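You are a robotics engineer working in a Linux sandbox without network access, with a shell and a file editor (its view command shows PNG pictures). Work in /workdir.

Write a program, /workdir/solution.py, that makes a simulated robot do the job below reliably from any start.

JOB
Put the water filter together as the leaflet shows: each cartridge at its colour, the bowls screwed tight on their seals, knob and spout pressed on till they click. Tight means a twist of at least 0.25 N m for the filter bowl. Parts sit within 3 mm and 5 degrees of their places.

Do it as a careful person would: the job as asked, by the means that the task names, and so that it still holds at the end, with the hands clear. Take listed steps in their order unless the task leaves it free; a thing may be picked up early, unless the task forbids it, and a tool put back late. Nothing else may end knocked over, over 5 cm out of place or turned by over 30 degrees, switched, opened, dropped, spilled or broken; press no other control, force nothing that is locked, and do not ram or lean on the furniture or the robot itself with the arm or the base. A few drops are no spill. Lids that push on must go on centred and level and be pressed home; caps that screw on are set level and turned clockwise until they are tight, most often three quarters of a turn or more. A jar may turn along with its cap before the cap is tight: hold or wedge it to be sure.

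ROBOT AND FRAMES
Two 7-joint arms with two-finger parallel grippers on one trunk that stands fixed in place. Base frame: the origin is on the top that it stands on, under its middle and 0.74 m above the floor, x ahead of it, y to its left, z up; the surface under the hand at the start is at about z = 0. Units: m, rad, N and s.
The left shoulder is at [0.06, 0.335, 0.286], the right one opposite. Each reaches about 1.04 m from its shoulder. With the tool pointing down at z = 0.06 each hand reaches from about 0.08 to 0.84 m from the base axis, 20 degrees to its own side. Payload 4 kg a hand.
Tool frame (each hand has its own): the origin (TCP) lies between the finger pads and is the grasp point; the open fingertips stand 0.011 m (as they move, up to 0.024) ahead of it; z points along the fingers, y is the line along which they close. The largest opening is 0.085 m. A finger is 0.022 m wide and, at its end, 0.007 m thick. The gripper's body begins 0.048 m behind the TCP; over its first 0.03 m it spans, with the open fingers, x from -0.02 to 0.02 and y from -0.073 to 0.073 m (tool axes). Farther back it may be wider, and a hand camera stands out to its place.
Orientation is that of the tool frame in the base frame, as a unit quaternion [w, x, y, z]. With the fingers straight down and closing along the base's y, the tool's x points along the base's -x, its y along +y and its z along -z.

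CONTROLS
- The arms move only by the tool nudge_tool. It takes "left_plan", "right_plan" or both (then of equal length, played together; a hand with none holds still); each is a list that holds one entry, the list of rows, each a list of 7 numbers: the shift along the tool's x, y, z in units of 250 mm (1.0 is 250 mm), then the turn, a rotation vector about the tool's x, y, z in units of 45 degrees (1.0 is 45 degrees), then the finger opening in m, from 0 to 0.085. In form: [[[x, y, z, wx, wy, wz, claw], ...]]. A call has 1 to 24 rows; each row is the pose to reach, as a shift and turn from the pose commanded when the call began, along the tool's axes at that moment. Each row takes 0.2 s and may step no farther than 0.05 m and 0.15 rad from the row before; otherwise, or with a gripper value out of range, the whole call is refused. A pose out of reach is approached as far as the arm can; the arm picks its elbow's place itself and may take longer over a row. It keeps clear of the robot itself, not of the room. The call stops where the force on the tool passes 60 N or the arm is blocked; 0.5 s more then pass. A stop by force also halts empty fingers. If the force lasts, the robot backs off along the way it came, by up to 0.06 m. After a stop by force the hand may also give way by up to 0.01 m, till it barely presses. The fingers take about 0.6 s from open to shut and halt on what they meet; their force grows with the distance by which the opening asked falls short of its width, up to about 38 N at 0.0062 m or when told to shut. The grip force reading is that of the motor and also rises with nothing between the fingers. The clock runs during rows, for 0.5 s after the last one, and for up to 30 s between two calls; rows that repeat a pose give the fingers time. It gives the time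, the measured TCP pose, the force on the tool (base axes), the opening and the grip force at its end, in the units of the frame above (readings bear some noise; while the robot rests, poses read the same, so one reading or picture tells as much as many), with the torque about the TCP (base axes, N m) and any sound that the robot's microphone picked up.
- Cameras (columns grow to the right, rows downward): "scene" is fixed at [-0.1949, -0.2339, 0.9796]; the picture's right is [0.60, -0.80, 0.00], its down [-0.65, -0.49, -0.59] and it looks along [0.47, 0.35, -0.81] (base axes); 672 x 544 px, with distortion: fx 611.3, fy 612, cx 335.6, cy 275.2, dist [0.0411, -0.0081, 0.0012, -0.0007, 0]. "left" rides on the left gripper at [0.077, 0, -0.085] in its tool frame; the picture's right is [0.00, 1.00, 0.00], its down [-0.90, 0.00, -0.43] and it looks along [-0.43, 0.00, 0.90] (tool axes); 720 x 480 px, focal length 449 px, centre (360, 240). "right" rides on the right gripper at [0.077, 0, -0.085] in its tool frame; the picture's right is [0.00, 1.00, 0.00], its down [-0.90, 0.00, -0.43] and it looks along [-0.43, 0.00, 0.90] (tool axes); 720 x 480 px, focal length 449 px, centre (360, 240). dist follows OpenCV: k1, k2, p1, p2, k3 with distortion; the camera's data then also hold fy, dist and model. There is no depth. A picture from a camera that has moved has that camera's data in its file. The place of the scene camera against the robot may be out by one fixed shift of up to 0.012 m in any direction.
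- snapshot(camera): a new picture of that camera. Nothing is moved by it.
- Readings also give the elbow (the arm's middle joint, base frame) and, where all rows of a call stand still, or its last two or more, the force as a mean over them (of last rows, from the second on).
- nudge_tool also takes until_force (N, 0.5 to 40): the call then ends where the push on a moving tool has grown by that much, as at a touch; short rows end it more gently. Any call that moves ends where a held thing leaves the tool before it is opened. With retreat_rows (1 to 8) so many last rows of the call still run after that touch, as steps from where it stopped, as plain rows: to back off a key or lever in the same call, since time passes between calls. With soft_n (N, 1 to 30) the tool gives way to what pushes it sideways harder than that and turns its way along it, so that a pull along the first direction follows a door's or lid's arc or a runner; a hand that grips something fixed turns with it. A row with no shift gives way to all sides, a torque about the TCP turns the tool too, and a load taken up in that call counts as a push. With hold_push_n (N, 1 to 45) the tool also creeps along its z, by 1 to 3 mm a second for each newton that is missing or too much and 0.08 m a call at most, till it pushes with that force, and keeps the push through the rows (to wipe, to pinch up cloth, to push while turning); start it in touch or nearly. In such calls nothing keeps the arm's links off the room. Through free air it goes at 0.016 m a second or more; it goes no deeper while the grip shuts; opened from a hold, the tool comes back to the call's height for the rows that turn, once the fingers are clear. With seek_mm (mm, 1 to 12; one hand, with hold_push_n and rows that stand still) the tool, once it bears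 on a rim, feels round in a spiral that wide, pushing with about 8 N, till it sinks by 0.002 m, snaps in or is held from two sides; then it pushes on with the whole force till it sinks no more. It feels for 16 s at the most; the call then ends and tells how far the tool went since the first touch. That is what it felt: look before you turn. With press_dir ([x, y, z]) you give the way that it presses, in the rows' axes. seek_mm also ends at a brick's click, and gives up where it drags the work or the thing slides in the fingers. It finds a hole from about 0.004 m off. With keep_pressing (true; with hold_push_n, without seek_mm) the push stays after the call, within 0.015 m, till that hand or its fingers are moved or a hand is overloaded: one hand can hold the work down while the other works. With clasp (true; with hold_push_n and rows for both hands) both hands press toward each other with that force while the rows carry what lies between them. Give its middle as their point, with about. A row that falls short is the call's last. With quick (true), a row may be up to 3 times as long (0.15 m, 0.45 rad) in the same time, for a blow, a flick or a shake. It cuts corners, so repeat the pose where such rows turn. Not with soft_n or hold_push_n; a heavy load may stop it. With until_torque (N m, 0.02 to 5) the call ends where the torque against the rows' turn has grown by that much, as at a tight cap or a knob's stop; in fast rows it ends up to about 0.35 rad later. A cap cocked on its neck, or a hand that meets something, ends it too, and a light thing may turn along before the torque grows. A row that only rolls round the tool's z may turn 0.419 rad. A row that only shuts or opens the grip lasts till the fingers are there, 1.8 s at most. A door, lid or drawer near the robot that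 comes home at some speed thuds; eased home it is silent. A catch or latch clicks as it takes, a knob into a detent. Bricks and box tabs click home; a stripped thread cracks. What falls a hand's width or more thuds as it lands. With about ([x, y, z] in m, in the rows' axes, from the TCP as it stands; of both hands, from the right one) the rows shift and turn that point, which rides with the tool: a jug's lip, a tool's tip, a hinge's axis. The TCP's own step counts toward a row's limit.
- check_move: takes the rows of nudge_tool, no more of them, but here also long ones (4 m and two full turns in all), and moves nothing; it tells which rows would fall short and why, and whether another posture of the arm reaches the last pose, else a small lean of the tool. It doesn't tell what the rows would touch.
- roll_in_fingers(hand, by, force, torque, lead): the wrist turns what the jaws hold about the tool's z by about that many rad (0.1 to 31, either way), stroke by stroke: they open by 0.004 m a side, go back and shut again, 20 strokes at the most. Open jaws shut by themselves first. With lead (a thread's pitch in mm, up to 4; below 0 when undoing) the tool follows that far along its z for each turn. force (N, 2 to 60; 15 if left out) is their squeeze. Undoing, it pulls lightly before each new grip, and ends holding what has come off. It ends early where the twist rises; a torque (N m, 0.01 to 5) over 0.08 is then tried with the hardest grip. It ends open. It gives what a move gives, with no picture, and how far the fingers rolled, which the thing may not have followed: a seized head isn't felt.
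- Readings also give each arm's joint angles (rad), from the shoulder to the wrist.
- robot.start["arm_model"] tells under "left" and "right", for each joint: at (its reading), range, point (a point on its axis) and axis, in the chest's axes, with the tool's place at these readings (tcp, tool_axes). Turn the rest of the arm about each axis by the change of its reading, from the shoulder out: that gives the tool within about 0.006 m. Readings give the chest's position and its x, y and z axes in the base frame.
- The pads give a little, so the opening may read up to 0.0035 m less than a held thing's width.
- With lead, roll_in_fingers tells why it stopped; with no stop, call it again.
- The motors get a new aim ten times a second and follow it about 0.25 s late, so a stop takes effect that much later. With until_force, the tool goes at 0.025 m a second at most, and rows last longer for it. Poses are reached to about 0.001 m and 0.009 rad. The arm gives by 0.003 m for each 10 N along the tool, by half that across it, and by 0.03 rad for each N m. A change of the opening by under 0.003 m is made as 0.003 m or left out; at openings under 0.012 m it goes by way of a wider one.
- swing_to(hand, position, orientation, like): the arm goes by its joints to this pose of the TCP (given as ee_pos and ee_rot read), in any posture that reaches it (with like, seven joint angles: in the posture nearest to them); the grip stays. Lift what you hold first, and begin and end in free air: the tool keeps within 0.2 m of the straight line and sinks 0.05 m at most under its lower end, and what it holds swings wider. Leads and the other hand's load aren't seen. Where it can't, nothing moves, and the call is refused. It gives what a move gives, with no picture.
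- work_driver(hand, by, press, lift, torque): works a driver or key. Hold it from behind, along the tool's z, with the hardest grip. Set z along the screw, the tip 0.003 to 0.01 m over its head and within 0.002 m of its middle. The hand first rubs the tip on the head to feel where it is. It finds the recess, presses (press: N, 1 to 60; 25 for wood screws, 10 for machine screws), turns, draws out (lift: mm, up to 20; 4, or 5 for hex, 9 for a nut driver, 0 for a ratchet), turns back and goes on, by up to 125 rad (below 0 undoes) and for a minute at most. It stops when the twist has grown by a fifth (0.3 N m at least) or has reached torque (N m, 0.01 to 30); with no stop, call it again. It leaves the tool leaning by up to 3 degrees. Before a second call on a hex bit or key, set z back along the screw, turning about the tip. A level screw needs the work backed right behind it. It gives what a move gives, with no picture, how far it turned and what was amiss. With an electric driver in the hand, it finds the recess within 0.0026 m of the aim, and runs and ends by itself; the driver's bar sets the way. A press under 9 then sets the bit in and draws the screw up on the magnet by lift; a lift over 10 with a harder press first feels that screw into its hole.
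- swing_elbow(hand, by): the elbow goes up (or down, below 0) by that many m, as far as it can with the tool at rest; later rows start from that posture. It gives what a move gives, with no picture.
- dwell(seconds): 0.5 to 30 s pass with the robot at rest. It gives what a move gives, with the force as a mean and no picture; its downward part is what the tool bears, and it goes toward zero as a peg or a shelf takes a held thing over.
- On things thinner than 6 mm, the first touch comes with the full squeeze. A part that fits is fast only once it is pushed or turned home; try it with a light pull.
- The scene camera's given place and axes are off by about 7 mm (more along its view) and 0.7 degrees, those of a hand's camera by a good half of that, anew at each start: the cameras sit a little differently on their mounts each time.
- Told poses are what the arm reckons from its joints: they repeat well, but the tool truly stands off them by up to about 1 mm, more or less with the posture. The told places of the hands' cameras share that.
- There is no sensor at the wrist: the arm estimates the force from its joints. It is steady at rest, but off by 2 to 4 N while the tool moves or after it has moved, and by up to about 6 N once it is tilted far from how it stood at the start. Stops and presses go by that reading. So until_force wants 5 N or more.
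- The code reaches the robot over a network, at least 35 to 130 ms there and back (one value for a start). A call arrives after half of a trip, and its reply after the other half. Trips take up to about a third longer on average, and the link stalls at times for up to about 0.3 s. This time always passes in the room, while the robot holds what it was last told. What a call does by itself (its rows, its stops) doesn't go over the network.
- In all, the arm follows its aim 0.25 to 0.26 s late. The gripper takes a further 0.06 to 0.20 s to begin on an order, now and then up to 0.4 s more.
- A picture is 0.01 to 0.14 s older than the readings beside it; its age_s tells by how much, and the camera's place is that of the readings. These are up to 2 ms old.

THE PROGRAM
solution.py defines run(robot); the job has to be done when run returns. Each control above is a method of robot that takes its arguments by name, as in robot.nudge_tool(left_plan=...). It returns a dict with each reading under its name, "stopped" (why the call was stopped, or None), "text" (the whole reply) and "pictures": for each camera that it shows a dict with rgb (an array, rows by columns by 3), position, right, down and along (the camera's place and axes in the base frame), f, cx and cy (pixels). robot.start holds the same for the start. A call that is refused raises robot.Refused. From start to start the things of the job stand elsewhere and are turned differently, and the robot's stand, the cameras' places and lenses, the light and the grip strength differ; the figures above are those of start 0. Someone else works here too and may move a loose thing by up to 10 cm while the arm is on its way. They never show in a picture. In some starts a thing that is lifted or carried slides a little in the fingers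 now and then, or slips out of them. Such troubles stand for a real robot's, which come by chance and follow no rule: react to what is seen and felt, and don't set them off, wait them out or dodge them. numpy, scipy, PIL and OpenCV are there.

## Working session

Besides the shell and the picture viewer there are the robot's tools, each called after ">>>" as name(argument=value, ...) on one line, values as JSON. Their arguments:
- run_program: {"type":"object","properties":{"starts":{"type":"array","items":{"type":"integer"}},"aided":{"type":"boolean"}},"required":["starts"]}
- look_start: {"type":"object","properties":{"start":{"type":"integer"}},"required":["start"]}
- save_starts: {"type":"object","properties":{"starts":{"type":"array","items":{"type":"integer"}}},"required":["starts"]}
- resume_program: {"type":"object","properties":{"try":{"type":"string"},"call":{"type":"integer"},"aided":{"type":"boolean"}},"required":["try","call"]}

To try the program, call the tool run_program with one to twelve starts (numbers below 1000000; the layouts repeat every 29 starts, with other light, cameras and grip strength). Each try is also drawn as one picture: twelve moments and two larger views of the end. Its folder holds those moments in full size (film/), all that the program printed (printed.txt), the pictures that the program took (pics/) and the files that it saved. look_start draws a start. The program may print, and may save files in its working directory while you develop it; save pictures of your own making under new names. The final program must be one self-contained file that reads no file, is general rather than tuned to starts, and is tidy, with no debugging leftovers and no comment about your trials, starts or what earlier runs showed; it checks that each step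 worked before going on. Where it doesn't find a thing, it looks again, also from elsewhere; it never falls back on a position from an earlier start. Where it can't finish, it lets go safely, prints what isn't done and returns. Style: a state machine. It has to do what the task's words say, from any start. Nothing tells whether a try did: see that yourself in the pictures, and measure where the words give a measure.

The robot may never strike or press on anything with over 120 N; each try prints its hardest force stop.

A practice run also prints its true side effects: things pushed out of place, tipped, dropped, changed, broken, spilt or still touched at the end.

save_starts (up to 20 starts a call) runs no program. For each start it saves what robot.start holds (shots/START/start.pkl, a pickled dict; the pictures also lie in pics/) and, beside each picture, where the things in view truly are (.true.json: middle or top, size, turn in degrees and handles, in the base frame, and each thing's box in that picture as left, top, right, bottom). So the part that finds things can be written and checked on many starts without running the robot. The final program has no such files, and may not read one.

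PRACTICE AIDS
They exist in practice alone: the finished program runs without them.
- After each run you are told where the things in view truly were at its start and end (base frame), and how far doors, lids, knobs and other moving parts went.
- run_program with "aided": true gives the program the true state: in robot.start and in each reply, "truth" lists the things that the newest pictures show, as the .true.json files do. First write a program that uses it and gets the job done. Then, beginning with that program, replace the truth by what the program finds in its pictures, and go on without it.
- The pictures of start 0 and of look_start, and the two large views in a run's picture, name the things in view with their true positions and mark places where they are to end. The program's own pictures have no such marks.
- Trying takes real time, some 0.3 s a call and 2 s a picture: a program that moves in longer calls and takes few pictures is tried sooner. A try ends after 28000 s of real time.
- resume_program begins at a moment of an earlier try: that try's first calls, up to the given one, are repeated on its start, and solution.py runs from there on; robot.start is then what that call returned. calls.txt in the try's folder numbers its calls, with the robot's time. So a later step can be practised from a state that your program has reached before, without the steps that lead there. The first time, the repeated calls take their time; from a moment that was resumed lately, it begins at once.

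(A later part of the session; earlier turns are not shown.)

```bash
cd /workdir && cat src/20_arm*
```

```text
# ---------------------------------------------------------------- the arms

FULL_OPENING = 0.085
NO_LOAD = np.zeros((0, 4))
WRIST_BACK = 0.3095
CAMERA_MOUNT = pose([0.0768, 0.0, -0.0845], lean(-math.asin(0.43)) @ spin(np.pi / 2))
MAST = [Rod([0, 0, 0], [0, 0, 0.05], 0.052), Block(pose(), [-0.12, -0.03, 0.0], [0.05, 0.03, 0.13]),
        Rod([-0.01, 0, 0.1], [-0.01, 0, 1.1], 0.035)]


def fingertip(opening):
    """How far the fingertips stand ahead of the TCP."""
    side = max(opening / 2 - 0.0049, 0.0)
    return min(math.sqrt(0.0571 ** 2 - side ** 2) - 0.032, 0.024)


def hand_balls(opening):
    """Balls (x, y, z, radius) that fill the hand and the wrist; those of the fingertips come first."""
    tip, half = fingertip(opening), opening / 2
    pairs = [(x, half + 0.0035, tip - back, 0.0037) for x in (-0.008, 0.008) for back in (0.0037, 0.014)]
    pairs += [(x, half + 0.007, tip - 0.027, 0.007) for x in (-0.005, 0.005)]
    pairs += [(0.0, half + 0.013, tip - 0.045, 0.016), (0.0, 0.033 + opening / 4, -0.062, 0.021),
              (0.0, 0.018, -0.069, 0.021), (0.0, 0.04, -0.095, 0.024), (0.052, 0.022, -0.17, 0.03)]
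    balls = [(x, sign * y, z, r) for x, y, z, r in pairs for sign in (-1, 1)]
    balls += [(0.085, 0.0, -0.1, 0.028), (0.0, 0.0, -0.115, 0.042)]
    balls += [(0.0, 0.0, -back, 0.048) for back in (0.155, 0.205, 0.255, WRIST_BACK)]
    return np.array(balls)


class Chain:
    """The kinematics of one arm, for many postures at once."""

    def __init__(self, model, chest):
        self.rest = np.array(model["at"])
        self.low, self.high = np.array(model["range"]).T
        self.points = carry(chest, model["point"])
        self.axes = unit(np.array(model["axis"]) @ chest[:3, :3].T)
        self.tool = chest @ pose(model["tcp"], np.array(model["tool_axes"]).T)
        self.shoulder = np.append(self.points[0, :2], self.points[1, 2])
        self.cross = np.swapaxes(np.cross(self.axes[:, None], np.eye(3)), 1, 2)

    def forward(self, joints):
        """The tool's poses, and the joints' points and axes."""
        change = joints - self.rest
        sines, cosines = np.sin(change)[..., None, None], np.cos(change)[..., None, None]
        turns = np.eye(3) + sines * self.cross + (1 - cosines) * (self.cross @ self.cross)
        points, axes = np.empty((2, len(joints), 7, 3))
        rotation, shift = np.eye(3), np.zeros(3)
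        for j in range(7):
            points[:, j], axes[:, j] = rotation @ self.points[j] + shift, rotation @ self.axes[j]
            rotation = rotation @ turns[:, j]
            shift = points[:, j] - rotation @ self.points[j]
        return pose(shift, rotation) @ self.tool, points, axes

    def step(self, joints, goals, damping, pull=None):
        """One least-motion step toward the goals, and the error before it."""
        tool, points, axes = self.forward(joints)
        twist = turn_vector(goals[:, :3, :3] @ np.swapaxes(tool[:, :3, :3], 1, 2))
        error = np.concatenate([origin(goals) - origin(tool), 0.3 * twist], axis=1)
        moves = np.concatenate([np.cross(axes, origin(tool)[:, None] - points), 0.3 * axes], axis=2)
        free = np.zeros_like(joints) if pull is None else pull
        wanted = error - np.einsum("kj,kji->ki", free, moves)
        gram = np.swapaxes(moves, 1, 2) @ moves + damping ** 2 * np.eye(6)
        change = free + (moves @ np.linalg.solve(gram, wanted[..., None]))[..., 0]
        return joints + change / np.maximum(np.abs(change).max(axis=1, keepdims=True) / 0.5, 1.0), norm(error)

    def solve(self, goals):
        """Elbow-up postures for tool poses, and the room left to their joints (negative out of reach)."""
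        wrist = origin(goals) - WRIST_BACK * axis(goals)
        joints = np.tile([0.0, 0.4, 0.0, 1.7, 0.0, 1.0, 0.0], (len(goals), 1))
        joints[:, 0] = heading(wrist - self.shoulder) * np.sign(self.axes[0, 2])
        for count in range(26):
            tool, _, axes = self.forward(joints)
            upright = turn(least_turn(axis(tool), axis(goals)))
            roll = turn_vector(goals[:, :3, :3] @ np.swapaxes(upright @ tool[:, :3, :3], 1, 2))
            sense = np.sum(axes[:, 6] * axis(tool), axis=1)
            joints[:, 6] = wrap(joints[:, 6] + sense * np.sum(roll * axis(goals), axis=1))
            pull = -0.5 * joints * np.eye(7)[2] if count < 20 else None
            joints, error = self.step(joints, goals, 0.03 if count < 12 else 0.008, pull)
        return joints, np.where(error < 0.001, self.room(joints), -1.0)

    def follow(self, joints, paths):
        """The postures that the arm takes along paths (k, n, 4, 4), and how far it falls short."""
        joints = np.broadcast_to(joints, (len(paths), 7))
        postures, short = np.empty(paths.shape[:2] + (7,)), np.empty(paths.shape[:2])
        for i in range(paths.shape[1]):
            for _ in range(3):
                joints, short[:, i] = self.step(joints, paths[:, i], 0.004)
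                if short[:, i].max() < 0.0015:
                    break
            postures[:, i] = joints
        return postures, short

    def room(self, joints):
        """How far, in rad, postures are from the nearest end of a joint or from a stretched arm."""
        ends = np.minimum(joints - self.low, self.high - joints).min(axis=-1)
        return np.minimum(ends, (joints[..., 3] - 0.15) / 2)

    def link_balls(self, joints):
        """The centres of balls that fill the upper arm and the forearm."""
        points = self.forward(joints.reshape(-1, 7))[1]
        shares = np.linspace(0.25, 1.0, 5)[:, None]
        links = [points[:, a, None] + shares * (points[:, b, None] - points[:, a, None]) for a, b in ((1, 3), (3, 5))]
        return np.concatenate(links, axis=1).reshape(joints.shape[:-1] + (10, 3))

    def pedestal(self):
        return Rod(self.shoulder * [1, 1, 0], self.shoulder + 0.05 * UP, 0.052)

    def solids(self, joints):
        tool, points, _ = (part[0] for part in self.forward(joints[None]))
        return [self.pedestal(), Rod(points[1], points[3] + 0.05 * unit(points[3] - points[1]), 0.058),
                Rod(points[3], points[5] + 0.04 * unit(points[5] - points[3]), 0.055),
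                Rod(points[5], carry(tool, [0, 0, -0.15]), 0.05),
                Block(tool, [-0.04, -0.075, -0.2], [0.11, 0.075, 0.02])]

    def arcs(self, start, goal, long_roll, progress):
        """Poses from start to goal whose wrist circles the shoulder, rolling the short or the long way."""
        wrists = [origin(end) - WRIST_BACK * axis(end) - self.shoulder for end in (start, goal)]
        bearings, radii = [heading(w) for w in wrists], [norm(w[:2]) for w in wrists]
        first, last = (spin(-bearing) @ end[:3, :3] for bearing, end in zip(bearings, (start, goal)))
        swing = least_turn(first[:, 2], last[:, 2])
        roll = turn_vector((turn(swing) @ first).T @ last)[2]
        roll -= long_roll * math.copysign(2 * np.pi, roll)
        bearing = bearings[0] + progress * wrap(bearings[1] - bearings[0])
        axes = spin(bearing) @ turn(np.multiply.outer(progress, swing)) @ first @ spin(progress * roll)
        radius = radii[0] + progress * (radii[1] - radii[0])
        places = self.shoulder + radius[..., None] * axis(spin(bearing), 0) + WRIST_BACK * axis(axes)
        places[..., 2] = start[2, 3] + progress * (goal[2, 3] - start[2, 3])
        return pose(places, axes)


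class Arm:
    """One arm of the robot: its readings and its moves."""

    def __init__(self, rig, name):
        start = rig.reading
        self.rig, self.name = rig, name
        self.chain = Chain(start["arm_model"][name], pose(start["chest position"], np.array(start["chest axes"]).T))
        self.opening = FULL_OPENING
        self.load = NO_LOAD
        self.lens = pose()
        self.parked = False

    def read(self, quantity):
        return np.array(self.rig.reading[f"{self.name}_{quantity}"], float)

    @property
    def tool(self):
        return pose(self.read("ee_pos"), Rotation.from_quat(np.roll(self.read("ee_rot"), -1)).as_matrix())

    @property
    def joints(self):
        return self.read("joint angles")

    @property
    def width(self):
        return float(self.read("grip_width"))

    @property
    def squeeze(self):
        return float(self.read("finger_force"))

    @property
    def other(self):
        return self.rig.arms[HANDS[1 - HANDS.index(self.name)]]

    def rows(self, poses):
        relative = inverse(self.tool) @ poses
        twists = turn_vector(relative[:, :3, :3])
        for i in range(1, len(twists)):
            around = twists[i] - 2 * np.pi * unit(twists[i])
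            if norm(around - twists[i - 1]) < norm(twists[i] - twists[i - 1]):
                twists[i] = around
        table = np.column_stack([origin(relative) / 0.25, twists / (np.pi / 4), np.full(len(poses), self.opening)])
        return {f"{self.name}_plan": [table.tolist()]}

    def command(self, control, **arguments):
        try:
            reply = getattr(self.rig.robot, control)(**arguments)
        except self.rig.robot.Refused as refusal:
            raise Setback(f"{control} was refused: {refusal}") from None
        if "left_ee_pos" in reply:
            self.rig.reading = reply
        self.rig.clicks += any(sound in str(reply.get("heard")) for sound in ("snap", "click"))
        if len(self.load) and "left the tool" in str(reply.get("stopped")):
            self.load = NO_LOAD
            raise Slip(f"the part slipped out of the {self.name} hand")
        return reply

    def snapshot(self):
        return View(self.command("snapshot", camera=self.name)["pictures"][self.name], self)

    def nudge(self, poses, **options):
        return self.command("nudge_tool", **self.rows(poses), **options)

    def grip(self, opening, rows=1):
        self.opening = float(np.clip(opening, 0.0, FULL_OPENING))
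        return self.nudge(np.tile(self.tool, (rows, 1, 1)))

    def play(self, path, step=0.045, twist=0.135, **options):
        """Goes along a path in even rows; returns the reply of the last call."""
        path = np.concatenate([self.tool[None], path])
        lengths, angles = apart(path[:-1], path[1:])
        clock = np.append(0.0, np.cumsum(np.maximum(np.maximum(lengths / step, angles / twist), 1e-6)))
        count = math.ceil(clock[-1])
        where = np.interp(np.arange(1, count + 1) * clock[-1] / count, clock, np.arange(len(path)))
        index = np.minimum(where.astype(int), len(path) - 2)
        poses = between(path[index], path[index + 1], where - index)
        for chunk in np.array_split(poses, math.ceil(count / 22)):
            reply = self.nudge(chunk, **options)
            if reply["stopped"] or "out of reach" in reply["text"]:
                break
        return reply

    def slide(self, goal, step=0.03, **options):
        return self.play(goal[None], step, 0.1, **options)

    def glide(self, goal):
        """Goes straight to a pose in free air, unless it is there."""
        if apart(self.tool, goal)[0] > 0.003:
            self.arrive(self.slide(goal, 0.04), goal, 0.012)

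    def settle(self, goal):
        """Goes straight to a pose and takes up what is left over."""
        for _ in range(3):
            self.arrive(self.slide(goal), goal, 0.012)
            distance, angle = apart(self.tool, goal)
            if distance < 0.0006 and angle < 0.006:
                break

    def feel(self, goal, force=6):
        """Goes slowly toward a pose until it touches something; returns how far short of the pose it ends."""
        reply = self.slide(goal, 0.004, until_force=force)
        if not reply["stopped"]:
            self.arrive(reply, goal)
        return float(apart(self.tool, goal)[0])

    def arrive(self, reply, goal, slack=0.006):
        if reply["stopped"]:
            raise Setback(f"the {self.name} hand was stopped: {reply['stopped']}")
        distance, angle = apart(self.tool, goal)
        if distance > slack or angle > 0.04:
            raise Setback(f"the {self.name} hand fell short by {distance:.3f} m and {angle:.2f} rad")

    def hand_gap(self, tools, solids, opening=None, load=None):
        """The gap that the hand and its load keep to the solids and to the robot's fixed parts."""
        balls = np.vstack([hand_balls(self.opening if opening is None else opening),
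                           self.load if load is None else load])
        fixed = MAST + [arm.chain.pedestal() for arm in self.rig.arms.values()]
        return clearance(carry(tools, balls[:, :3]), balls[:, 3], solids + fixed)

    def link_gap(self, postures, solids):
        return clearance(self.chain.link_balls(postures), 0.055, solids + MAST + [self.other.chain.pedestal()])

    def passable(self, path):
        """Whether the robot itself expects to get along the path."""
        picks = np.unique(np.linspace(0, len(path) - 1, 22).round().astype(int))
        return "fall short" not in self.command("check_move", **self.rows(path[picks]))["text"]

    def feasible(self, joints, paths, solids):
        """The postures along paths (k, n, 4, 4) from a posture, and which of them the arm can take."""
        postures, short = self.chain.follow(joints, paths)
        good = (short < 0.002) & (self.chain.room(postures) > min(0.04, np.min(self.chain.room(joints)) - 0.02))
        good &= self.link_gap(postures, solids) > min(0.005, np.min(self.link_gap(joints, solids)) - 0.002)
        good[:, 1:] &= np.abs(np.diff(postures, axis=1)).max(axis=2) < 0.6
        return postures, good

    def routes(self, start, joints, goal, solids):
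        """Yields clear paths of the tool from start to goal with their last postures, the lowest first."""
        clock = np.linspace(0.0, 1.0, 36)
        hump = np.clip(np.minimum(clock, 1 - clock) / 0.2, 0.0, 1.0)
        progress = np.array([np.clip((clock - a) / (1 - a - b), 0.0, 1.0)
                             for a, b in ((0, 0), (0.2, 0), (0, 0.2), (0.2, 0.2))])
        flat = np.concatenate([self.chain.arcs(start, goal, long_roll, progress) for long_roll in (0, 1)])
        ends = self.hand_gap(np.stack([start, goal]), solids) - 0.002
        away = [norm(origin(flat) - origin(end)) for end in (start, goal)]
        for climb in (0.0, 0.03, 0.06, 0.1, 0.15, 0.21, 0.28, 0.36):
            rise = hump * np.maximum(min(start[2, 3], goal[2, 3]) + climb - flat[..., 2, 3], 0.0)
            if climb and not rise.any():
                continue
            paths = raised(flat, rise)
            needed = np.minimum(0.022, np.minimum(*(end + 0.15 * np.maximum(far, rise - 0.08)
                                                    for end, far in zip(ends, away))))
            paths = paths[(self.hand_gap(paths, solids) >= needed).all(axis=1)]
            if len(paths):
                postures, good = self.feasible(joints, paths, solids)
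                effort = np.abs(np.diff(postures, axis=1)).sum(axis=(1, 2))
                for k in sorted(np.flatnonzero(good.all(axis=1)), key=lambda k: effort[k])[:2]:
                    yield paths[k], postures[k, -1]

    def swing_way(self, start, joints, goal, solids):
        """How far to rise before and to sink after a clear swing of the joints, and the posture between; or None."""
        rises = np.array([0.0, 0.02, 0.04, 0.07, 0.1, 0.14, 0.18, 0.23, 0.28])
        upright, room = self.chain.solve(goal[None])
        columns = raised(np.stack([start, goal])[:, None], rises)
        postures, good = self.feasible(np.stack([joints, upright[0]]), columns, solids)
        gaps = self.hand_gap(columns, solids)
        good = np.cumprod(good & (gaps > np.minimum(gaps[:, :1], 0.01) - 0.002), axis=1) * (gaps > 0.03)
        pairs = sorted(itertools.product(np.flatnonzero(good[0]), np.flatnonzero(good[1])), key=sum)
        for i, j in pairs if room[0] > 0 else ():
            between_joints = np.linspace(postures[0, i], postures[1, j], 30)
            if (self.hand_gap(self.chain.forward(between_joints)[0], solids).min() > 0.03
                    and self.link_gap(between_joints, solids).min() > 0.015):
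                return rises[i], rises[j], postures[1, j]
        return None

    def has_way(self, start, goal, solids):
        """Whether the arm, standing upright at start, would get to the goal."""
        joints = self.chain.solve(start[None])[0][0]
        return bool(self.swing_way(start, joints, goal, solids) or next(self.routes(start, joints, goal, solids), None))

    def swing(self, posture, goal):
        """Goes by the joints, in legs short enough to keep to the even way between the two postures."""
        legs = np.linspace(self.joints, posture, math.ceil(np.abs(posture - self.joints)[:6].max()) + 1)[1:]
        for joints, tool in zip(legs, [*self.chain.forward(legs)[0][:-1], goal]):
            turning = np.roll(Rotation.from_matrix(tool[:3, :3]).as_quat(), 1)
            self.arrive(self.command("swing_to", hand=self.name, position=origin(tool).tolist(),
                                     orientation=turning.tolist(), like=joints.tolist()), tool, 0.012)

    def travel(self, goal, solids):
        """Takes the hand to a pose through free air; False if there is no way.

        Along a path of the tool the elbow drifts sideways; where it would go too far, the arm swings instead.
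        """
        solids = solids + self.other.chain.solids(self.other.joints)
        routes = list(itertools.islice(self.routes(self.tool, self.joints, goal, solids), 2))
        for drift in (0.7, np.inf):
            for path, posture in routes:
                if abs(posture[2]) < drift and self.passable(path):
                    self.parked = False
                    self.arrive(self.play(path), goal, 0.012)
                    return True
            if drift < np.inf and (way := self.swing_way(self.tool, self.joints, goal, solids)):
                rise, sink, posture = way
                self.parked = False
                self.glide(raised(self.tool, rise))
                self.swing(posture, raised(goal, sink))
                self.glide(goal)
                return True
        return False

    def strain(self, tools, solids, opening, load=NO_LOAD, margin=0.002):
        """The cost of holding each row of poses (k, n, 4, 4), endless where it can't be done, and the first postures."""
        cost, postures = np.full(len(tools), np.inf), np.zeros((len(tools), 7))
        wrists = norm(origin(tools) - WRIST_BACK * axis(tools) - self.chain.shoulder)
        able = np.flatnonzero(((wrists > 0.24) & (wrists < 0.74)).all(axis=1))
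        gap = self.hand_gap(tools[able], solids, opening, load).min(axis=1)
        able, gap = able[gap > margin], gap[gap > margin]
        if len(able):
            joints, room = self.chain.solve(tools[able, 0])
            rest, short = self.chain.follow(joints, tools[able])
            room = np.minimum(room, np.where(short.max(axis=1) < 0.002, self.chain.room(rest).min(axis=1), -1.0))
            links = self.link_gap(rest, solids).min(axis=1)
            price = 3 * ramp(gap, 0.016, 0.0) + 2 * ramp(room, 0.35, 0.0) + ramp(links, 0.04, 0.0)
            cost[able], postures[able] = np.where((room > 0.045) & (links > 0.008), price, np.inf), joints
        return cost, postures


class Rig:
    """The robot with its latest reading."""

    def __init__(self, robot):
        self.robot, self.reading, self.clicks = robot, robot.start, 0
        self.arms = {name: Arm(self, name) for name in HANDS}
```

```bash
cd /workdir && cat src/30_views* src/32_outlines*
```

```text
# ---------------------------------------------------------------- pictures

def sample(image, pixels):
    """The picture's values at any stack of pixels; zero outside."""
    flat = np.clip(pixels.reshape(-1, 2), -9.0, 9999.0).astype(np.float32)
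    grid = np.resize(flat, (len(flat) // 512 + 1, 512, 2))
    values = cv2.remap(image, grid, None, cv2.INTER_LINEAR)
    return values.reshape((-1,) + image.shape[2:])[:len(flat)].reshape(pixels.shape[:-1] + image.shape[2:])


def finger_hulls(opening):
    """Corner points, in the tool's frame, of the fingers and the links that carry them."""
    tip, half = fingertip(opening), opening / 2
    pad = [(0.0115, half + out, tip - back) for out in (-0.001, 0.0085) for back in (-0.001, 0.04)]
    back = [(0.0135, half + out, tip - back) for out, back in ((0.0, 0.036), (0.009, 0.012), (0.024, 0.04), (0.0, 0.05))]
    link = [(0.02, half + 0.026, tip - 0.036), (0.02, half - 0.004, tip - 0.036), (0.02, 0.005, -0.062),
            (0.02, 0.075, -0.055)]
    return [np.array([(a * x, b * y, z) for x, y, z in hull for a in (-1, 1)])
            for hull in (pad, back, link) for b in (-1, 1)]


def colour_layers(rgb):
    """Brightness and greyness against the table's wood, and for each colour how far each pixel has it (0 to 1)."""
    red, green, blue = np.moveaxis(np.log(rgb), 2, 0)
    tints = np.dstack([red - blue, red + blue - 2 * green, (red + green + blue) / 3])
    wooden = (tints[::4, ::4, 0] > 0.38) & (np.abs(tints[::4, ::4, 1]) < 0.2)
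    wood = np.median(tints[::4, ::4][wooden], axis=0) if wooden.sum() > 200 else np.float32([0.57, 0.0, 4.6])
    neutral = float(np.clip(wood[0] - 0.4, 0.1, 0.3))
    cold, purple, light = (wood[0] - tints[..., 0]) / (wood[0] - neutral), *np.moveaxis(tints[..., 1:] - wood[1:], 2, 0)
    pigment = (1 - cold) * np.exp(light)
    layers = {"red": ramp(purple, 0.15, 0.45) * ramp(-cold, 0.0, 0.3),
              "green": ramp(-purple, 0.2, 0.6) * ramp(green - red, -0.05, 0.1)}
    layers["blue"] = ramp(blue - red, 0.1, 0.35) * (1 - layers["green"])
    plain = 1 - np.max(list(layers.values()), axis=0)
    layers["grey"] = plain * ramp(cold, 0.2, 0.55) * ramp(pigment, 0.6, 0.35)
    layers["bright"] = ramp(light, -1.2, 1.2)
    return light, cold, layers


class View:
    """One picture of a hand's camera."""

    def __init__(self, picture, arm):
        axes = Rotation.from_matrix(np.array([picture[key] for key in ("right", "down", "along")]).T).as_matrix()
        self.told, self.arm, self.tool, self.opening = pose(picture["position"], axes), arm, arm.tool, arm.width
        self.focal, self.centre = picture["f"], np.array([picture["cx"], picture["cy"]]) - 0.5
        self.robot = MAST + [arm.chain.pedestal()] + arm.other.chain.solids(arm.other.joints)
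        self.rgb = cv2.GaussianBlur(picture["rgb"].astype(np.float32), (0, 0), 0.7)
        self.light, self.cold, self.layers = colour_layers(cv2.GaussianBlur(self.rgb, (0, 0), 0.7) + 6)

    @property
    def camera(self):
        return self.told @ self.arm.lens

    def pixels(self, seen):
        """The pixels of points given in the camera's frame."""
        return seen[..., :2] / np.maximum(seen[..., 2:], 0.005) * self.focal + self.centre

    def project(self, points):
        return self.pixels(carry(inverse(self.camera), points))

    def at_height(self, pixels, height):
        """The points at that height that the pixels show."""
        rays = np.column_stack([(pixels - self.centre) / self.focal, np.ones(len(pixels))]) @ self.camera[:3, :3].T
        return origin(self.camera) + rays * (height - self.camera[2, 3]) / np.minimum(rays[:, 2:], -0.05)

    def clear(self, solids=()):
        """One where neither the robot nor any of the solids is in the picture, else zero."""
        mask = np.ones(self.light.shape, np.float32)
        hulls = [carry(self.tool, hull) for hull in finger_hulls(self.opening)]
        for hull in hulls + [solid.corners() for solid in self.robot + list(solids)]:
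            seen = carry(inverse(self.camera), hull)
            front, behind = seen[seen[:, 2] > 0.01], seen[seen[:, 2] <= 0.01]
            shares = (front[:, None, 2:] - 0.01) / (front[:, None, 2:] - behind[:, 2:])
            seen = np.vstack([front, (front[:, None] + shares * (behind - front[:, None])).reshape(-1, 3)])
            if len(seen):
                cv2.fillConvexPoly(mask, cv2.convexHull(np.clip(self.pixels(seen), -3e4, 3e4).astype(np.int32)), 0.0)
        return cv2.erode(mask, np.ones((7, 7), np.uint8), borderValue=0.0)

    def shows(self, points, margin):
        """Which of the points are in the picture with that much around them."""
        room = cv2.distanceTransform(self.clear().astype(np.uint8), cv2.DIST_L2, 3)
        return sample(room, self.project(points)) * norm(points - origin(self.camera)) > margin * self.focal

# ---------------------------------------------------------------- outlines
# An outline, seen from eyes (k, 1, 3) given in its own frame, returns its points, their outward directions and the
# stretch of outline that each stands for, which is nil where the point is hidden.

class Turned:
    """A body turned about z. Its profile lists (radius, height) with the material on the left.

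    The corners listed as creases show where both their faces do, or from all sides if the body is clear.
    """

    def __init__(self, profile, count=40, creases=(), only=None, place=(0.0, 0.0, 0.0), clear=False):
        self.profile, self.place, self.clear = np.array(profile, float), np.array(place, float), clear
        steps = np.diff(self.profile, axis=0)
        self.normals = unit(steps[:, ::-1] * [1, -1])
        self.radial = axis(spin((np.arange(count) + 0.5) * 2 * np.pi / count), 0)
        convex = np.sum(self.normals[:-1] * steps[1:], axis=1) < 0
        self.rims = [(i + 1, convex[i], i + 1 in creases) for i in range(len(convex)) if only is None or i + 1 in only]
        counts = np.round(norm(steps) / self.profile[:, 0].max() * count / 8).astype(int)
        self.walls = [(i, n) for i, n in enumerate(counts) if n and abs(self.normals[i, 0]) > 0.5 and only is None]

    def __call__(self, eyes):
        eyes, pieces = eyes - self.place, []
        for i, convex, crease in self.rims:
            points = self.profile[i, 0] * self.radial + self.profile[i, 1] * UP
            faces = [across * self.radial + upward * UP for across, upward in self.normals[i - 1:i + 1]]
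            first, second = (np.sum(face * (eyes - points), axis=-1) > 0 for face in faces)
            shown = (first ^ second) & convex | (first & second | self.clear) & crease
            stretch = np.cross(UP, self.radial) * 2 * np.pi * self.profile[i, 0] / len(points)
            pieces.append((points, sum(faces), stretch * shown[..., None]))
        for i, count in self.walls:
            step, (across, upward) = (self.profile[i + 1] - self.profile[i]) / count, self.normals[i]
            radii, heights = (self.profile[i] + np.outer(np.arange(count) + 0.5, step)).T[..., None]
            cosine = (self.profile[i] @ self.normals[i] - upward * eyes[..., 2]) / (across * norm(eyes[..., :2]) + 1e-12)
            for side in (-1, 1):
                angle = heading(eyes) + side * np.arccos(np.clip(cosine, -1, 1))
                radial = np.stack([np.cos(angle), np.sin(angle), 0 * angle], axis=-1)
                stretch = (step[0] * radial + step[1] * UP) * (np.abs(cosine) < 1)[..., None]
                pieces.append((radii * radial + heights * UP, radial * across, stretch))
        points, outward, stretch = joined(pieces)
        return points + self.place, outward, stretch


class Tube:
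    """A bent tube along a line of points."""

    def __init__(self, line, radius):
        self.middles, self.steps, self.radius = (line[1:] + line[:-1]) / 2, np.diff(line, axis=0), radius

    def __call__(self, eyes):
        across = unit(np.cross(self.steps, self.middles - eyes))
        return joined([(self.middles + side * self.radius * across, side * across, self.steps) for side in (-1, 1)])


class Border:
    """The straight edges of a flat face, given by its corners."""

    def __init__(self, corners, spacing=0.012, sides=None):
        corners, pieces = np.array(corners, float), []
        for i in range(len(corners)) if sides is None else sides:
            edge = corners[(i + 1) % len(corners)] - corners[i]
            count = math.ceil(norm(edge) / spacing)
            points = corners[i] + np.outer((np.arange(count) + 0.5) / count, edge)
            pieces.append((points[None], corners[i] + edge / 2 - corners.mean(axis=0), edge / count))
        self.piece = joined(pieces)

    def __call__(self, eyes):
        return joined([(self.piece[0] + 0 * eyes, *self.piece[1:])])


def joined(pieces):
    return tuple(np.concatenate(arrays, axis=1) for arrays in zip(*(np.broadcast_arrays(*piece) for piece in pieces)))


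def cylinder(radius, length, count=40, **options):
    return Turned([(0.0, 0.0), (radius, 0.0), (radius, length), (0.0, length)], count, **options)


def rectangle(low, high, height, **options):
    return Border([(low[0], low[1], height), (high[0], low[1], height), (high[0], high[1], height),
                   (low[0], high[1], height)], **options)


def trace(view, outlines, frames):
    """Outlines at frames (k, 4, 4) in a view: their points, and those points' pixels, normals and lengths."""
    relative = inverse(view.camera) @ frames
    points, outward, stretch = joined([outline(origin(inverse(relative))[:, None]) for outline in outlines])
    seen, rotation = carry(relative, points), np.swapaxes(relative[:, :3, :3], 1, 2)
    plane = np.cross(stretch @ rotation, seen)
    plane *= np.sign(np.sum(plane * (outward @ rotation), axis=-1))[..., None]
    lengths = norm(plane[..., :2]) * view.focal / np.maximum(seen[..., 2], 0.005) ** 2 * (seen[..., 2] > 0.02)
    return points, view.pixels(seen), unit(plane[..., :2]), lengths


def contrast(view, clear, layer, outlines, frames, gap):
    """How much of each outline has the colour inside and not outside, and how much of it is in sight, as shares."""
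    _, pixels, normals, lengths = trace(view, outlines, frames)
    step = normals * np.maximum(gap * view.focal / norm(origin(frames) - origin(view.camera)), 1.5)[:, None, None]
    shown = lengths * sample(clear, pixels + step) / np.maximum(lengths.sum(axis=1, keepdims=True), 1e-9)
    match = sample(view.layers[layer], pixels - step) * (1 - sample(view.layers[layer], pixels + step))
    return (shown * match).sum(axis=1), shown.sum(axis=1)


class Sighting:
    """The edges of a view within reach of an outline: those of a colour's layer, or without one, any."""

    def __init__(self, view, clear, layer, outlines, frame, reach):
        points, pixels, normals, lengths = (item[0] for item in trace(view, outlines, frame[None]))
        shown = (lengths > 0.05) & (sample(clear, pixels) > 0.99)
        self.view, self.points, self.pixels, self.normals = view, points[shown], pixels[shown], normals[shown]
        self.weights = np.minimum(lengths[shown], 6.0) / 6.0
        self.span = max(reach * view.focal / np.median(norm(carry(frame, points) - origin(view.camera))), 2.0)
        count = round(2 * min(self.span, 60.0))
        offsets = np.arange(-count - 2, count + 3) / 2
        beside = np.multiply.outer([-1.0, 0.0, 1.0], self.normals[:, ::-1] * [1, -1])
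        places = (self.pixels + beside)[:, :, None] + offsets[:, None] * self.normals[:, None]
        lines = sample(view.layers[layer] if layer else view.rgb, places).mean(axis=0)
        drop = lines[:, :-2] - lines[:, 2:]
        strength = drop / 0.06 if layer else norm(drop) / (1.5 + 0.035 * lines[:, 1:-1].mean(axis=2))
        before, here, after = strength[:, :-2], strength[:, 1:-1], strength[:, 2:]
        self.peaks = np.where((here >= before) & (here > after), here, 0.0).astype(np.float32)
        between_samples = 0.25 * (before - after) / np.minimum(before - 2 * here + after, -1e-6)
        self.offsets = offsets[2:-2] + np.clip(between_samples, -0.25, 0.25)

    def shifts(self, frame):
        """How far each point of the outline moves outward, in pixels, when it is put at that frame."""
        return np.sum((self.view.project(carry(frame, self.points)) - self.pixels) * self.normals, axis=1)

    def strongest(self):
        """For each point, the offset of the likeliest edge, and whether there is one."""
        merit = self.peaks * (self.peaks > 1) / (1 + (self.offsets / self.span) ** 2)
        best = (np.arange(len(merit)), merit.argmax(axis=1))
        return self.offsets[best], merit[best] > 0

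    def votes(self, shifts, blur):
        """How much of the outline lies on edges for each row of shifts, give or take that many pixels."""
        spread = gaussian_filter1d(ramp(self.peaks, 0.6, 2.0), 2 * blur, axis=1, mode="constant") * 5 * blur
        table = np.pad(np.tanh(1.3 * spread), ((0, 0), (1, 1))) * self.weights[:, None].astype(np.float32)
        columns = np.clip(2 * shifts + table.shape[1] / 2, 0, table.shape[1] - 1).astype(np.int32)
        return table.ravel()[columns + np.arange(len(table), dtype=np.int32) * table.shape[1]].sum(axis=1)


def moved(frame, change):
    """The frame shifted and turned by six numbers along its own axes."""
    return frame @ pose(change[:3], turn(change[3:]))


def hunt(sightings, slopes, state):
    """The step from a state that lays most of the outlines on edges: a swarm of tries that draws ever closer."""
    weight = sum(sighting.weights.sum() for sighting in sightings)
    stiffness = sum(slope.T * sighting.weights @ slope / sighting.span ** 2 for sighting, slope in zip(sightings, slopes))
    chance, steps = np.random.default_rng(0), np.zeros((1, len(state)))
    for width in (0.45, 0.2, 0.12, 0.07, 0.04):
        spread = np.linalg.cholesky(np.linalg.inv(stiffness / weight * len(state) / (2 * width) ** 2 + np.eye(len(state)) / (2 * width)))
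        tries = np.resize(steps, (2000, len(state))) + chance.normal(size=(2000, len(state))) @ spread.T
        steps = np.vstack([steps, tries]).astype(np.float32)
        merit = sum(sighting.votes(steps @ slope.T.astype(np.float32), max(0.4 * width * sighting.span, 0.8))
                    for sighting, slope in zip(sightings, slopes))
        steps = steps[np.argsort(0.01 * weight * np.sum((state + steps) ** 2, axis=1) - merit)[:60]]
    return steps[0]


def fit(views, stages, frame, play, solids=(), calibrate=False):
    """Lays outlines on the edges of views. Play says how far the frame may be off along and about its own axes.

    Each stage is outlines, a layer (or None) and a reach in m. Returns the frame and the share of the outline in
    sight that lies on an edge. With calibrate, the way the camera sits on its mount is fitted as well.
    """
    arm, clears = views[0].arm, [view.clear(solids) for view in views]
    play = np.append(play, [0.006] * 3 + [0.01] * 3 if calibrate else [0.0] * 6)
    basis, lens, state, share = np.diag(play)[:, play > 0], arm.lens, np.zeros(np.count_nonzero(play)), 0.0

    def placed(values):
        change = basis @ values
        arm.lens = moved(lens, change[6:])
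        return moved(frame, change[:6])

    def shifts(values):
        current = placed(values)
        return np.concatenate([sighting.shifts(current) for sighting in sightings])

    def slopes():
        return np.column_stack([shifts(state + 1e-3 * step) for step in np.eye(len(state))]) / 1e-3 - shifts(state)[:, None] / 1e-3

    for outlines, layer, reach in stages:
        sightings = [Sighting(view, clear, layer, outlines, placed(state), reach) for view, clear in zip(views, clears)]
        sizes = [len(sighting.points) for sighting in sightings]
        offsets, hits = (np.concatenate(items) for items in zip(*(sighting.strongest() for sighting in sightings)))
        if hits.sum() < 8:
            return placed(0 * state), 0.0
        if layer is None and reach > 0.002:
            state = state + hunt(sightings, np.split(slopes(), np.cumsum(sizes)[:-1]), state)
            continue
        weights = np.concatenate([sighting.weights for sighting in sightings])
        scale = np.repeat([sighting.span for sighting in sightings], sizes) / 4
        for _ in range(5):
            miss, slope = shifts(state) - offsets, slopes()
            trust = weights * hits / (scale ** 2 + miss ** 2)
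            state = state - np.linalg.solve(slope.T * trust @ slope + np.eye(len(state)), slope.T @ (trust * miss) + state)
        share = np.sum(weights * hits * (np.abs(shifts(state) - offsets) < 2.5 * scale)) / weights.sum()
    return placed(state), share
```

```bash
cd /workdir && cat src/40_things* src/45_finding*
```

```text
# ---------------------------------------------------------------- the things
# The head's frame stands under its middle neck, x toward the tap end, y toward its back. The board's stands under
# its middle boss, x toward the spout's holder. A part's stands at the end that goes onto the head, z upward.

NECKS = [np.array([x, 0.0, 0.0]) for x in (-0.088, 0.0, 0.088)]
STEM, SOCKET = np.array([0.175, -0.027, 0.0]), np.array([0.1751, 0.018, 0.0])
BOSSES, HOLDER = [np.array([x, 0.0, 0.0]) for x in (-0.08, 0.0, 0.08)], np.array([0.154, 0.0, 0.0])
DECK, BOARD_TOP, SHOULDER = 0.034, 0.008, 0.02
TABLE = Block(pose(), [-2.0, -2.0, -0.5], [2.0, 2.0, 0.0])


def disc(place, radius, height, count=32):
    return Turned([(radius, 0.0), (radius, height), (0.0, height)], count, creases=(1,), only=(1,), place=place)


def neck_rims(creases):
    return [Turned([(0.0222, 0.05), (0.0203, 0.05), (0.0203, DECK)], 48, creases, (1,), neck) for neck in NECKS]


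HEAD_BODY = [rectangle((-0.134, -0.0475), (0.214, 0.0475), 0.025, spacing=0.025)]
HEAD_CIRCLES = neck_rims((1,)) + [disc(STEM, 0.012, 0.042), disc(SOCKET, 0.0106, 0.056)]
HEAD_STAGES = [(neck_rims(()), "bright", 0.012), (neck_rims(()), "bright", 0.006), (neck_rims((1,)), "bright", 0.003),
               (HEAD_CIRCLES, None, 0.0012), (HEAD_CIRCLES, None, 0.001)]
BOARD_EDGES = [rectangle((-0.118, -0.036), (0.182, 0.036), BOARD_TOP)]
LEAFLET_EDGES = [Border([(-0.21, 0, 0.265), (-0.21, -0.0965, 0), (0.21, -0.0965, 0), (0.21, 0, 0.265)], 0.03, (0, 1, 2))]


def post(frame, place, radius, height, foot=0.0):
    return Rod(carry(frame, place + foot * UP), carry(frame, place + height * UP), radius)


def head_solids(head):
    return [Block(head, [-0.134, -0.0475, 0.0], [0.214, 0.0475, DECK]),
            Block(head, [-0.156, -0.012, 0.0], [0.236, 0.012, 0.007]),
            Rod(carry(head, [-0.104, 0.04, 0.017]), carry(head, [-0.104, 0.066, 0.017]), 0.007),
            post(head, STEM, 0.012, 0.042), post(head, STEM, 0.0035, 0.053), post(head, SOCKET, 0.0106, 0.056)
            ] + [post(head, neck, radius, height) for neck in NECKS for radius, height in ((0.0225, 0.05), (0.005, 0.06))]


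def board_solids(board):
    return [Block(board, [-0.118, -0.036, 0.0], [0.182, 0.036, BOARD_TOP]), post(board, HOLDER, 0.01, 0.032)
            ] + [post(board, boss, *size) for boss in BOSSES for size in ((0.0256, SHOULDER), (0.0212, 0.025))]


def leaflet_solids(leaflet):
    """The two leaves of the folded card."""
    return [Block(leaflet @ pose([0.0, side * 0.0965, 0.0], turn([side * 0.349, 0.0, 0.0])),
                  [-0.215, -0.008, 0.0], [0.215, 0.008, 0.287]) for side in (-1, 1)]


class Kind:
    """A kind of part: its size, its looks and the ways it can rest on a flat top."""

    def __init__(self, name, layer, radius, length, outline, details=()):
        self.name, self.layer, self.radius, self.length = name, layer, radius, length
        self.outline, self.details = list(outline), list(details) or list(outline)
        self.rough = [cylinder(radius, length, 12)]
        self.middle, self.gap = length / 2 * UP, 0.004
        self.core = np.outer(np.linspace(0.15, 0.85, 5), length * UP)
        self.rods = [(np.zeros(3), length * UP, radius)]
        self.rests = np.concatenate([pose(self.middle)[None], self.lying(12, np.pi)]) @ pose(-self.middle)
        self.stagings = np.concatenate([self.rests[:1], self.lying(6) @ pose(-self.middle)])

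    def lying(self, count, sweep=2 * np.pi):
        """Poses of the part's middle as it lies on its side, x upward."""
        return pose(self.radius * UP, spin(np.arange(count) * sweep / count) @ lean(-np.pi / 2))

    def stages(self, reach):
        """How to fit the part from that far off: by its colour where it has only one, else by all its edges at once."""
        coarse = (self.outline, self.layer) if self.layer in ("red", "blue") else (self.details, None)
        return [(*coarse, reach), (*coarse, max(reach / 2.5, 0.002)), (self.details, None, 0.0015), (self.details, None, 0.001)]

    def solids(self, frame):
        return [Rod(carry(frame, a), carry(frame, b), radius) for a, b, radius in self.rods]

    def balls(self):
        """Balls that fill the part."""
        return np.array([[*point, radius] for a, b, radius in self.rods for point in
                         np.linspace(a + 0.7 * radius * unit(b - a), b - 0.7 * radius * unit(b - a), 4)])


class SealKind(Kind):
    WALL = 0.0268

    def __init__(self):
        section = [(0.0244, 0.005), (0.0244, 0.0), (0.0293, 0.0), (0.0293, 0.005), (0.0244, 0.005), (0.0244, 0.0)]
        super().__init__("seal", "red", 0.0293, 0.005, [Turned(section, 48, only=(1, 2, 3, 4))])
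        self.rough, self.gap = [Turned(section, 12, only=(1, 2, 3, 4))], 0.002
        corners = self.WALL * axis(spin(np.arange(13) * np.pi / 6), 0) + self.middle
        self.core, self.rods = corners[1:], [(a, b, 0.0026) for a, b in zip(corners, corners[1:])]
        tilts = np.concatenate([np.eye(3)[None], spin(np.arange(8) * np.pi / 4) @ lean(0.35)])
        self.rests = pose(self.middle, tilts) @ pose(-self.middle)
        self.stagings = self.rests[:1]

    def balls(self):
        return np.column_stack([self.core, np.full(len(self.core), 0.003)])


class SpoutKind(Kind):
    """The spout; its gooseneck reaches out along x. The tube mirrors the table but for a bright streak."""

    def __init__(self):
        bend = np.array([(0, 52), (0, 67), (0, 82), (0, 97), (0, 112), (0.4, 121), (4, 132), (11.2, 140), (20.6, 145),
                         (31, 146.6), (42, 146.3), (52.9, 142), (59.6, 132), (60.5, 121), (60.5, 105)]) / 1000
        line = np.insert(CubicSpline(np.arange(len(bend)), bend)(np.linspace(0, len(bend) - 1, 43)), 1, 0.0, axis=1)
        boss = Turned([(0.0, 0.0205), (0.0087, 0.0205), (0.0087, 0.045), (0.0037, 0.0505)], 24)
        stem = Turned([(0.004, 0.001), (0.004, 0.02)], 8)
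        streak = Tube(np.vstack([0.003 * UP, 0.027 * UP, line[::3]]), 0.002)
        super().__init__("spout", "grey", 0.0085, 0.151, [streak], [Tube(line, 0.0037), boss])
        self.rough, self.whole, self.core, self.middle, self.gap = [streak], self.details + [stem], line[::6], line[8], 0.002
        self.rods = [(np.zeros(3), 0.0205 * UP, 0.004), (0.0205 * UP, 0.05 * UP, 0.0085)]
        self.rods += [(line[a], line[b], 0.0045) for a, b in itertools.pairwise((0, 15, 21, 27, 33, 37, 42))]
        self.rests = np.concatenate([self.lying(48) @ pose([-0.0025, 0, 0], lean(-0.05) @ spin(side * np.pi / 2))
                                     for side in (-1, 1)]) @ pose(-self.middle)
        self.stagings = self.rests[::8]


def cartridge_kind(colour):
    """A cartridge is the same at both ends: a bore with a bevel, and a white collar."""
    end = np.array([(0.0, 3.0), (5.5, 3.0), (8.4, 0.0), (17.0, 0.0), (18.0, 1.6), (18.0, 8.6), (17.7, 20.0)]) / 1000
    creases = (1, 2, 3, 10, 11, 12) + (() if colour == "white" else (4, 5, 8, 9))
    body = Turned(np.vstack([end, end[::-1] * [1, -1] + [0.0, 0.104]]), 32, creases)
    return Kind(f"{colour} cartridge", "green" if colour == "green" else "grey", 0.018, 0.104, [cylinder(0.0177, 0.104)], [body])


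SEAL, SPOUT = SealKind(), SpoutKind()
CARTRIDGES = {colour: cartridge_kind(colour) for colour in ("white", "green", "black")}
KNOB_PROFILE = [(0.0, 0.0), (0.0135, 0.0), (0.0135, 0.023), (0.012, 0.025), (0.0, 0.025)]
KNOB = Kind("knob", "blue", 0.0137, 0.025, [Turned(KNOB_PROFILE)], [Turned(KNOB_PROFILE, creases=(1, 3))])
BOWL_OUTSIDE = Turned([(0.0, 0.0), (0.029, 0.0), (0.029, 0.012), (0.0275, 0.015), (0.0275, 0.072), (0.0281, 0.074),
                       (0.0281, 0.1025), (0.0225, 0.107), (0.0, 0.107)])
BOWL_INSIDE = Turned([(0.0, 0.0), (0.0244, 0.0), (0.0244, 0.099), (0.019, 0.104), (0.0, 0.104)], creases=(1,), clear=True)
BOWL = Kind("bowl", "grey", 0.0285, 0.107, [cylinder(0.026, 0.107)], [BOWL_OUTSIDE, BOWL_INSIDE])

# ---------------------------------------------------------------- finding things

FLAT_PLAY = [0.01, 0.01, 0.0005, 0.0, 0.0, 0.05]


def pooled(views, layer, outlines, frames, gap, solids=()):
    """The contrast of outlines over all views, and how many whole outlines' worth of them is in sight."""
    match, shown = np.sum([contrast(view, view.clear(solids), layer, outlines, frames, gap) for view in views], axis=0)
    return match / np.maximum(shown, 1e-6), shown


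def find_head(views):
    """The head is a white body with a green neck; its other circles tell which way round it lies."""
    found = []
    for view in views:
        green = (view.layers["green"] * view.clear() > 0.5).astype(np.uint8)
        _, _, stats, centres = cv2.connectedComponentsWithStats(green)
        spots = view.at_height(centres[1:][stats[1:, cv2.CC_STAT_AREA] > 100], 0.042) * [1, 1, 0]
        if not len(spots):
            continue
        frames = (pose(spots[:, None, None], spin(np.arange(90)[:, None] * np.pi / 45)) @ pose(-np.array(NECKS))).reshape(-1, 4, 4)
        match, shown = contrast(view, view.clear(), "grey", HEAD_BODY, frames, 0.014)
        for frame in frames[np.argsort(-match)[:8]][np.sort(-match)[:8] < -0.5]:
            frame, share = fit([view], HEAD_STAGES, frame, FLAT_PLAY)
            found.append((share * contrast(view, view.clear(), "grey", HEAD_BODY, frame[None], 0.014)[0][0], frame))
    merit, head = max(found, key=lambda item: item[0], default=(0.0, None))
    return head if merit > 0.5 else None


def neck_colours(views, head):
    """The neck that shows each cartridge's colour, or None where the pictures don't tell."""
    green, light = np.zeros((2, len(NECKS)))
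    ring = 0.009 * axis(spin(np.arange(8) * np.pi / 4), 0) + 0.042 * UP
    for view in views:
        pixels = view.project(carry(head, np.array(NECKS)[:, None] + ring))
        if sample(view.clear(), pixels).min() > 0.99:
            green += sample(view.layers["green"], pixels).mean(axis=1)
            light += sample(view.light, pixels).mean(axis=1)
    if green.max() < 0.3:
        return None
    black, white = sorted(set(range(len(NECKS))) - {green.argmax()}, key=lambda i: light[i])
    return {"white": NECKS[white], "green": NECKS[green.argmax()], "black": NECKS[black]}


def find_leaflet(views, head):
    """The leaflet stands behind the head and faces it."""
    x, y, yaw = np.meshgrid(np.arange(-0.16, 0.25, 0.015), np.arange(0.14, 0.36, 0.012), np.arange(-0.5, 0.51, 0.06))
    frames = head @ pose(np.column_stack([x.ravel(), y.ravel(), 0 * x.ravel()]), spin(yaw.ravel()))
    match, shown = pooled(views, "grey", LEAFLET_EDGES, frames, 0.012, head_solids(head)[:1])
    best = np.argmax(match * shown / (shown + 0.3))
    stages = [(LEAFLET_EDGES, "grey", reach) for reach in (0.02, 0.01)]
    return fit(views, stages, frames[best], FLAT_PLAY)[0] if match[best] > 0.5 and shown[best] > 0.3 else None


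def fit_board(views, board):
    return fit(views, [(BOARD_EDGES, None, reach) for reach in (0.004, 0.002, 0.0015)], board, [0.004, 0.002, 0, 0, 0, 0.02])


def find_board(views, seals):
    """The board lies under the row of seals, and its edges tell at which end the holder is."""
    found = []
    for first, second in itertools.permutations([origin(seal) * [1, 1, 0] for seal in seals], 2):
        for a, b in itertools.combinations(BOSSES, 2):
            if abs(norm(second - first) - norm(b - a)) < 0.006:
                board = pose(first, spin(heading(second - first))) @ pose(-a)
                held = sum(min(norm(origin(inverse(board) @ seal)[:2] - boss[:2]) for boss in BOSSES) < 0.006 for seal in seals)
                found.append((held + fit_board(views, board)[1], board))
    return max(found, key=lambda item: item[0], default=(0.0, None))[1]


def guesses(view, kind, floors, solids):
    """Rough poses in which a part would explain what the view shows, the likeliest first."""
    clear = view.clear(solids)
    scale = view.focal / view.camera[2, 3]
    mask = (view.layers[kind.layer] > 0.5).astype(np.uint8)
    wide = cv2.distanceTransform(mask, cv2.DIST_L2, 3) > 0.05 * scale
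    mask[(cv2.distanceTransform(1 - wide.astype(np.uint8), cv2.DIST_L2, 3) < 0.055 * scale) | (clear == 0)] = 0
    nearness = cv2.distanceTransform(1 - mask, cv2.DIST_L2, 3) / scale
    step = max(round(kind.gap * scale), 2)
    seeds = step * np.argwhere(nearness[::step, ::step] < (kind.radius if kind is SEAL else 0.002))[:, ::-1]
    covered = np.where(clear > 0, ramp(nearness, 0.004, 0.0), 0.6).astype(np.float32)
    frames = []
    for rest in (raised(rest, floor) for floor in floors for rest in kind.rests):
        shifts = view.at_height(seeds, carry(rest, kind.middle)[2]) * [1, 1, 0]
        cover = sample(covered, view.project(carry(rest, kind.core) + shifts[:, None])).mean(axis=1)
        frames.append(shifted(rest, shifts[cover > 0.7]))
    frames = np.concatenate(frames)
    frames = frames[::len(frames) // 12000 + 1]
    if len(frames):
        match, shown = contrast(view, clear, kind.layer, kind.rough, frames, 1.25 * kind.gap)
        merit = match / np.maximum(shown, 0.7)
        while merit.max() > 0.35:
            best = frames[merit.argmax()]
            merit[norm(carry(frames, kind.middle) - carry(best, kind.middle)) < max(kind.radius, 0.025)] = 0.0
            yield best


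def fit_about(views, stages, frame, pivot, play, solids=()):
    """Fits a part whose play is given along and about the axes of another frame, the pivot."""
    to_part = inverse(pivot) @ frame

    def placed(outline):
        def seen(eyes):
            points, outward, stretch = outline(carry(inverse(to_part), eyes))
            return carry(to_part, points), outward @ to_part[:3, :3].T, stretch @ to_part[:3, :3].T
        return seen

    stages = [([placed(outline) for outline in outlines], layer, reach) for outlines, layer, reach in stages]
    pivot, share = fit(views, stages, pivot, play, solids)
    return pivot @ to_part, share


def refit(views, kind, frame, reach, solids=(), resting=False):
    """Fits a part near a pose. One that is resting can only shift and turn on what bears it."""
    play = [reach, reach, 0.0, 0.0, 0.0, 0.2] if resting else [reach] * 3 + [20 * reach] * 3
    return fit_about(views, kind.stages(reach), frame, pose(carry(frame, kind.middle)), play, solids)


def laid_flat(kind, frame):
    """The nearest pose in which the part rests flat on the table, or None if it is far from any."""
    tilt = slant(frame)
    level = np.round(tilt / (np.pi / 2)) * np.pi / 2
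    height = kind.radius if level == np.pi / 2 else kind.length / 2
    middle = carry(frame, kind.middle)
    if kind is SPOUT or abs(tilt - level) > 0.1 or abs(middle[2] - height) > 0.005:
        return None
    upright = axis(spin(heading(axis(frame))) @ lean(level))
    return pose([*middle[:2], height], turn(least_turn(axis(frame), upright)) @ frame[:3, :3]) @ pose(-kind.middle)


def sits(view, kind, home, solids):
    """Whether a view shows the part at its place on the head."""
    if kind is SEAL:
        frame, share = refit([view], kind, home, 0.003, solids)
    else:
        stages = [(kind.details, None, reach) for reach in (0.003, 0.002, 0.001)]
        frame, share = fit([view], stages, home, [0.002, 0.002, 0.0003, 0.02, 0.02, 0.1 * (kind is SPOUT)], solids)
    distance, angle = apart(frame, home)
    return share > 0.5 and distance < 0.0045 and (angle if kind is SPOUT else slant(frame)) < 0.1


def fit_in_hand(view, kind, frame):
    """Where a held part truly is; it may have slid along the pads or turned between them."""
    play = [0.003, 0.002, 0.003, 0.2, 0.15, 0.1] if kind is SEAL else [0.003, 0.0004, 0.003, 0.008, 0.06, 0.008]
    best, merit = frame, 0.35
    for slide, reach, doubt in ((0.0, 0.0015, 0.0), (0.0, 0.007, 0.05), (0.008, 0.007, 0.1), (0.016, 0.007, 0.1)):
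        held, share = fit_about([view], kind.stages(reach), raised(frame, -slide), raised(view.tool, -slide), play)
        if share - doubt > merit:
            best, merit = held, share - doubt
    return best


def brightness(views, kind, frame):
    points = carry(frame, (kind.core[:, None] + 0.8 * kind.radius * axis(spin(np.arange(6) * np.pi / 3), 0)).reshape(-1, 3))
    values = [sample(view.light, pixels)[sample(view.clear(), pixels) > 0.99]
              for view in views for pixels in [view.project(points)]]
    return np.percentile(np.concatenate(values), 70) if any(map(len, values)) else 0.0


def in_sight(view, kind, frame, solids):
    return contrast(view, view.clear(solids), kind.layer, kind.outline, frame[None], kind.gap)[1][0]


def likeness(views, kind, frame, solids=()):
    """How well the views bear out a part at that pose, from 0 to 1."""
    match, shown = np.hstack([contrast(view, view.clear(solids), kind.layer, kind.outline, frame[None], kind.gap)
                              for view in views])
    if kind in (CARTRIDGES["white"], CARTRIDGES["black"]):
        match *= (brightness(views, kind, frame) > -0.25) == (kind is CARTRIDGES["white"])
    return float(match.sum() / max(shown.sum(), 1e-6) * min(shown.max() / 0.75, 1.0))


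def turned_over(kind, frame):
    return frame @ pose(kind.length * UP, np.diag([1.0, -1.0, -1.0]))


def right_way_up(views, kind, frame):
    """Tells a part's ends apart: a bowl's mouth tints the table less than its bottom, a knob's hole is dark."""
    if kind not in (BOWL, KNOB):
        return frame
    around = axis(spin(np.arange(16) * np.pi / 8), 0)
    votes = np.zeros(2)
    for view in views:
        clear = view.clear()
        for i, end in enumerate((frame, turned_over(kind, frame))):
            inner, outer = (view.project(carry(end, np.vstack([share * around, share * around / 2]) * kind.radius))
                            for share in ((0.6, 0.6) if kind is BOWL else (0.15, 0.75)))
            if kind is BOWL:
                votes[i] -= np.median(sample(view.cold, inner))
            elif sample(clear, outer).min() > 0.99 and axis(end) @ unit(origin(end) - origin(view.camera)) > 0.25:
                votes[i] += np.median(sample(view.light, outer[:16])) - np.median(sample(view.light, inner)) - 0.2
    return frame if votes[0] >= votes[1] else turned_over(kind, frame)


def find_parts(views, kind, solids):
    """The poses at which parts of a kind are seen, with their likeness, the best first."""
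    floors = (0.0, SHOULDER, DECK) if kind is SEAL else (0.0,)
    found = []
    for view in views:
        for guess in itertools.islice(guesses(view, kind, floors, solids), 6):
            frame, _ = refit(views, kind, guess, 0.007, solids, resting=kind is not SEAL)
            found.append((likeness(views, kind, frame, solids), frame))
    best = []
    for merit, frame in sorted(found, key=lambda item: -item[0]):
        if merit > 0.55 and all(norm(carry(frame, kind.middle) - carry(other, kind.middle)) > 0.04 for _, other in best):
            best.append((merit, frame))
    return best
```

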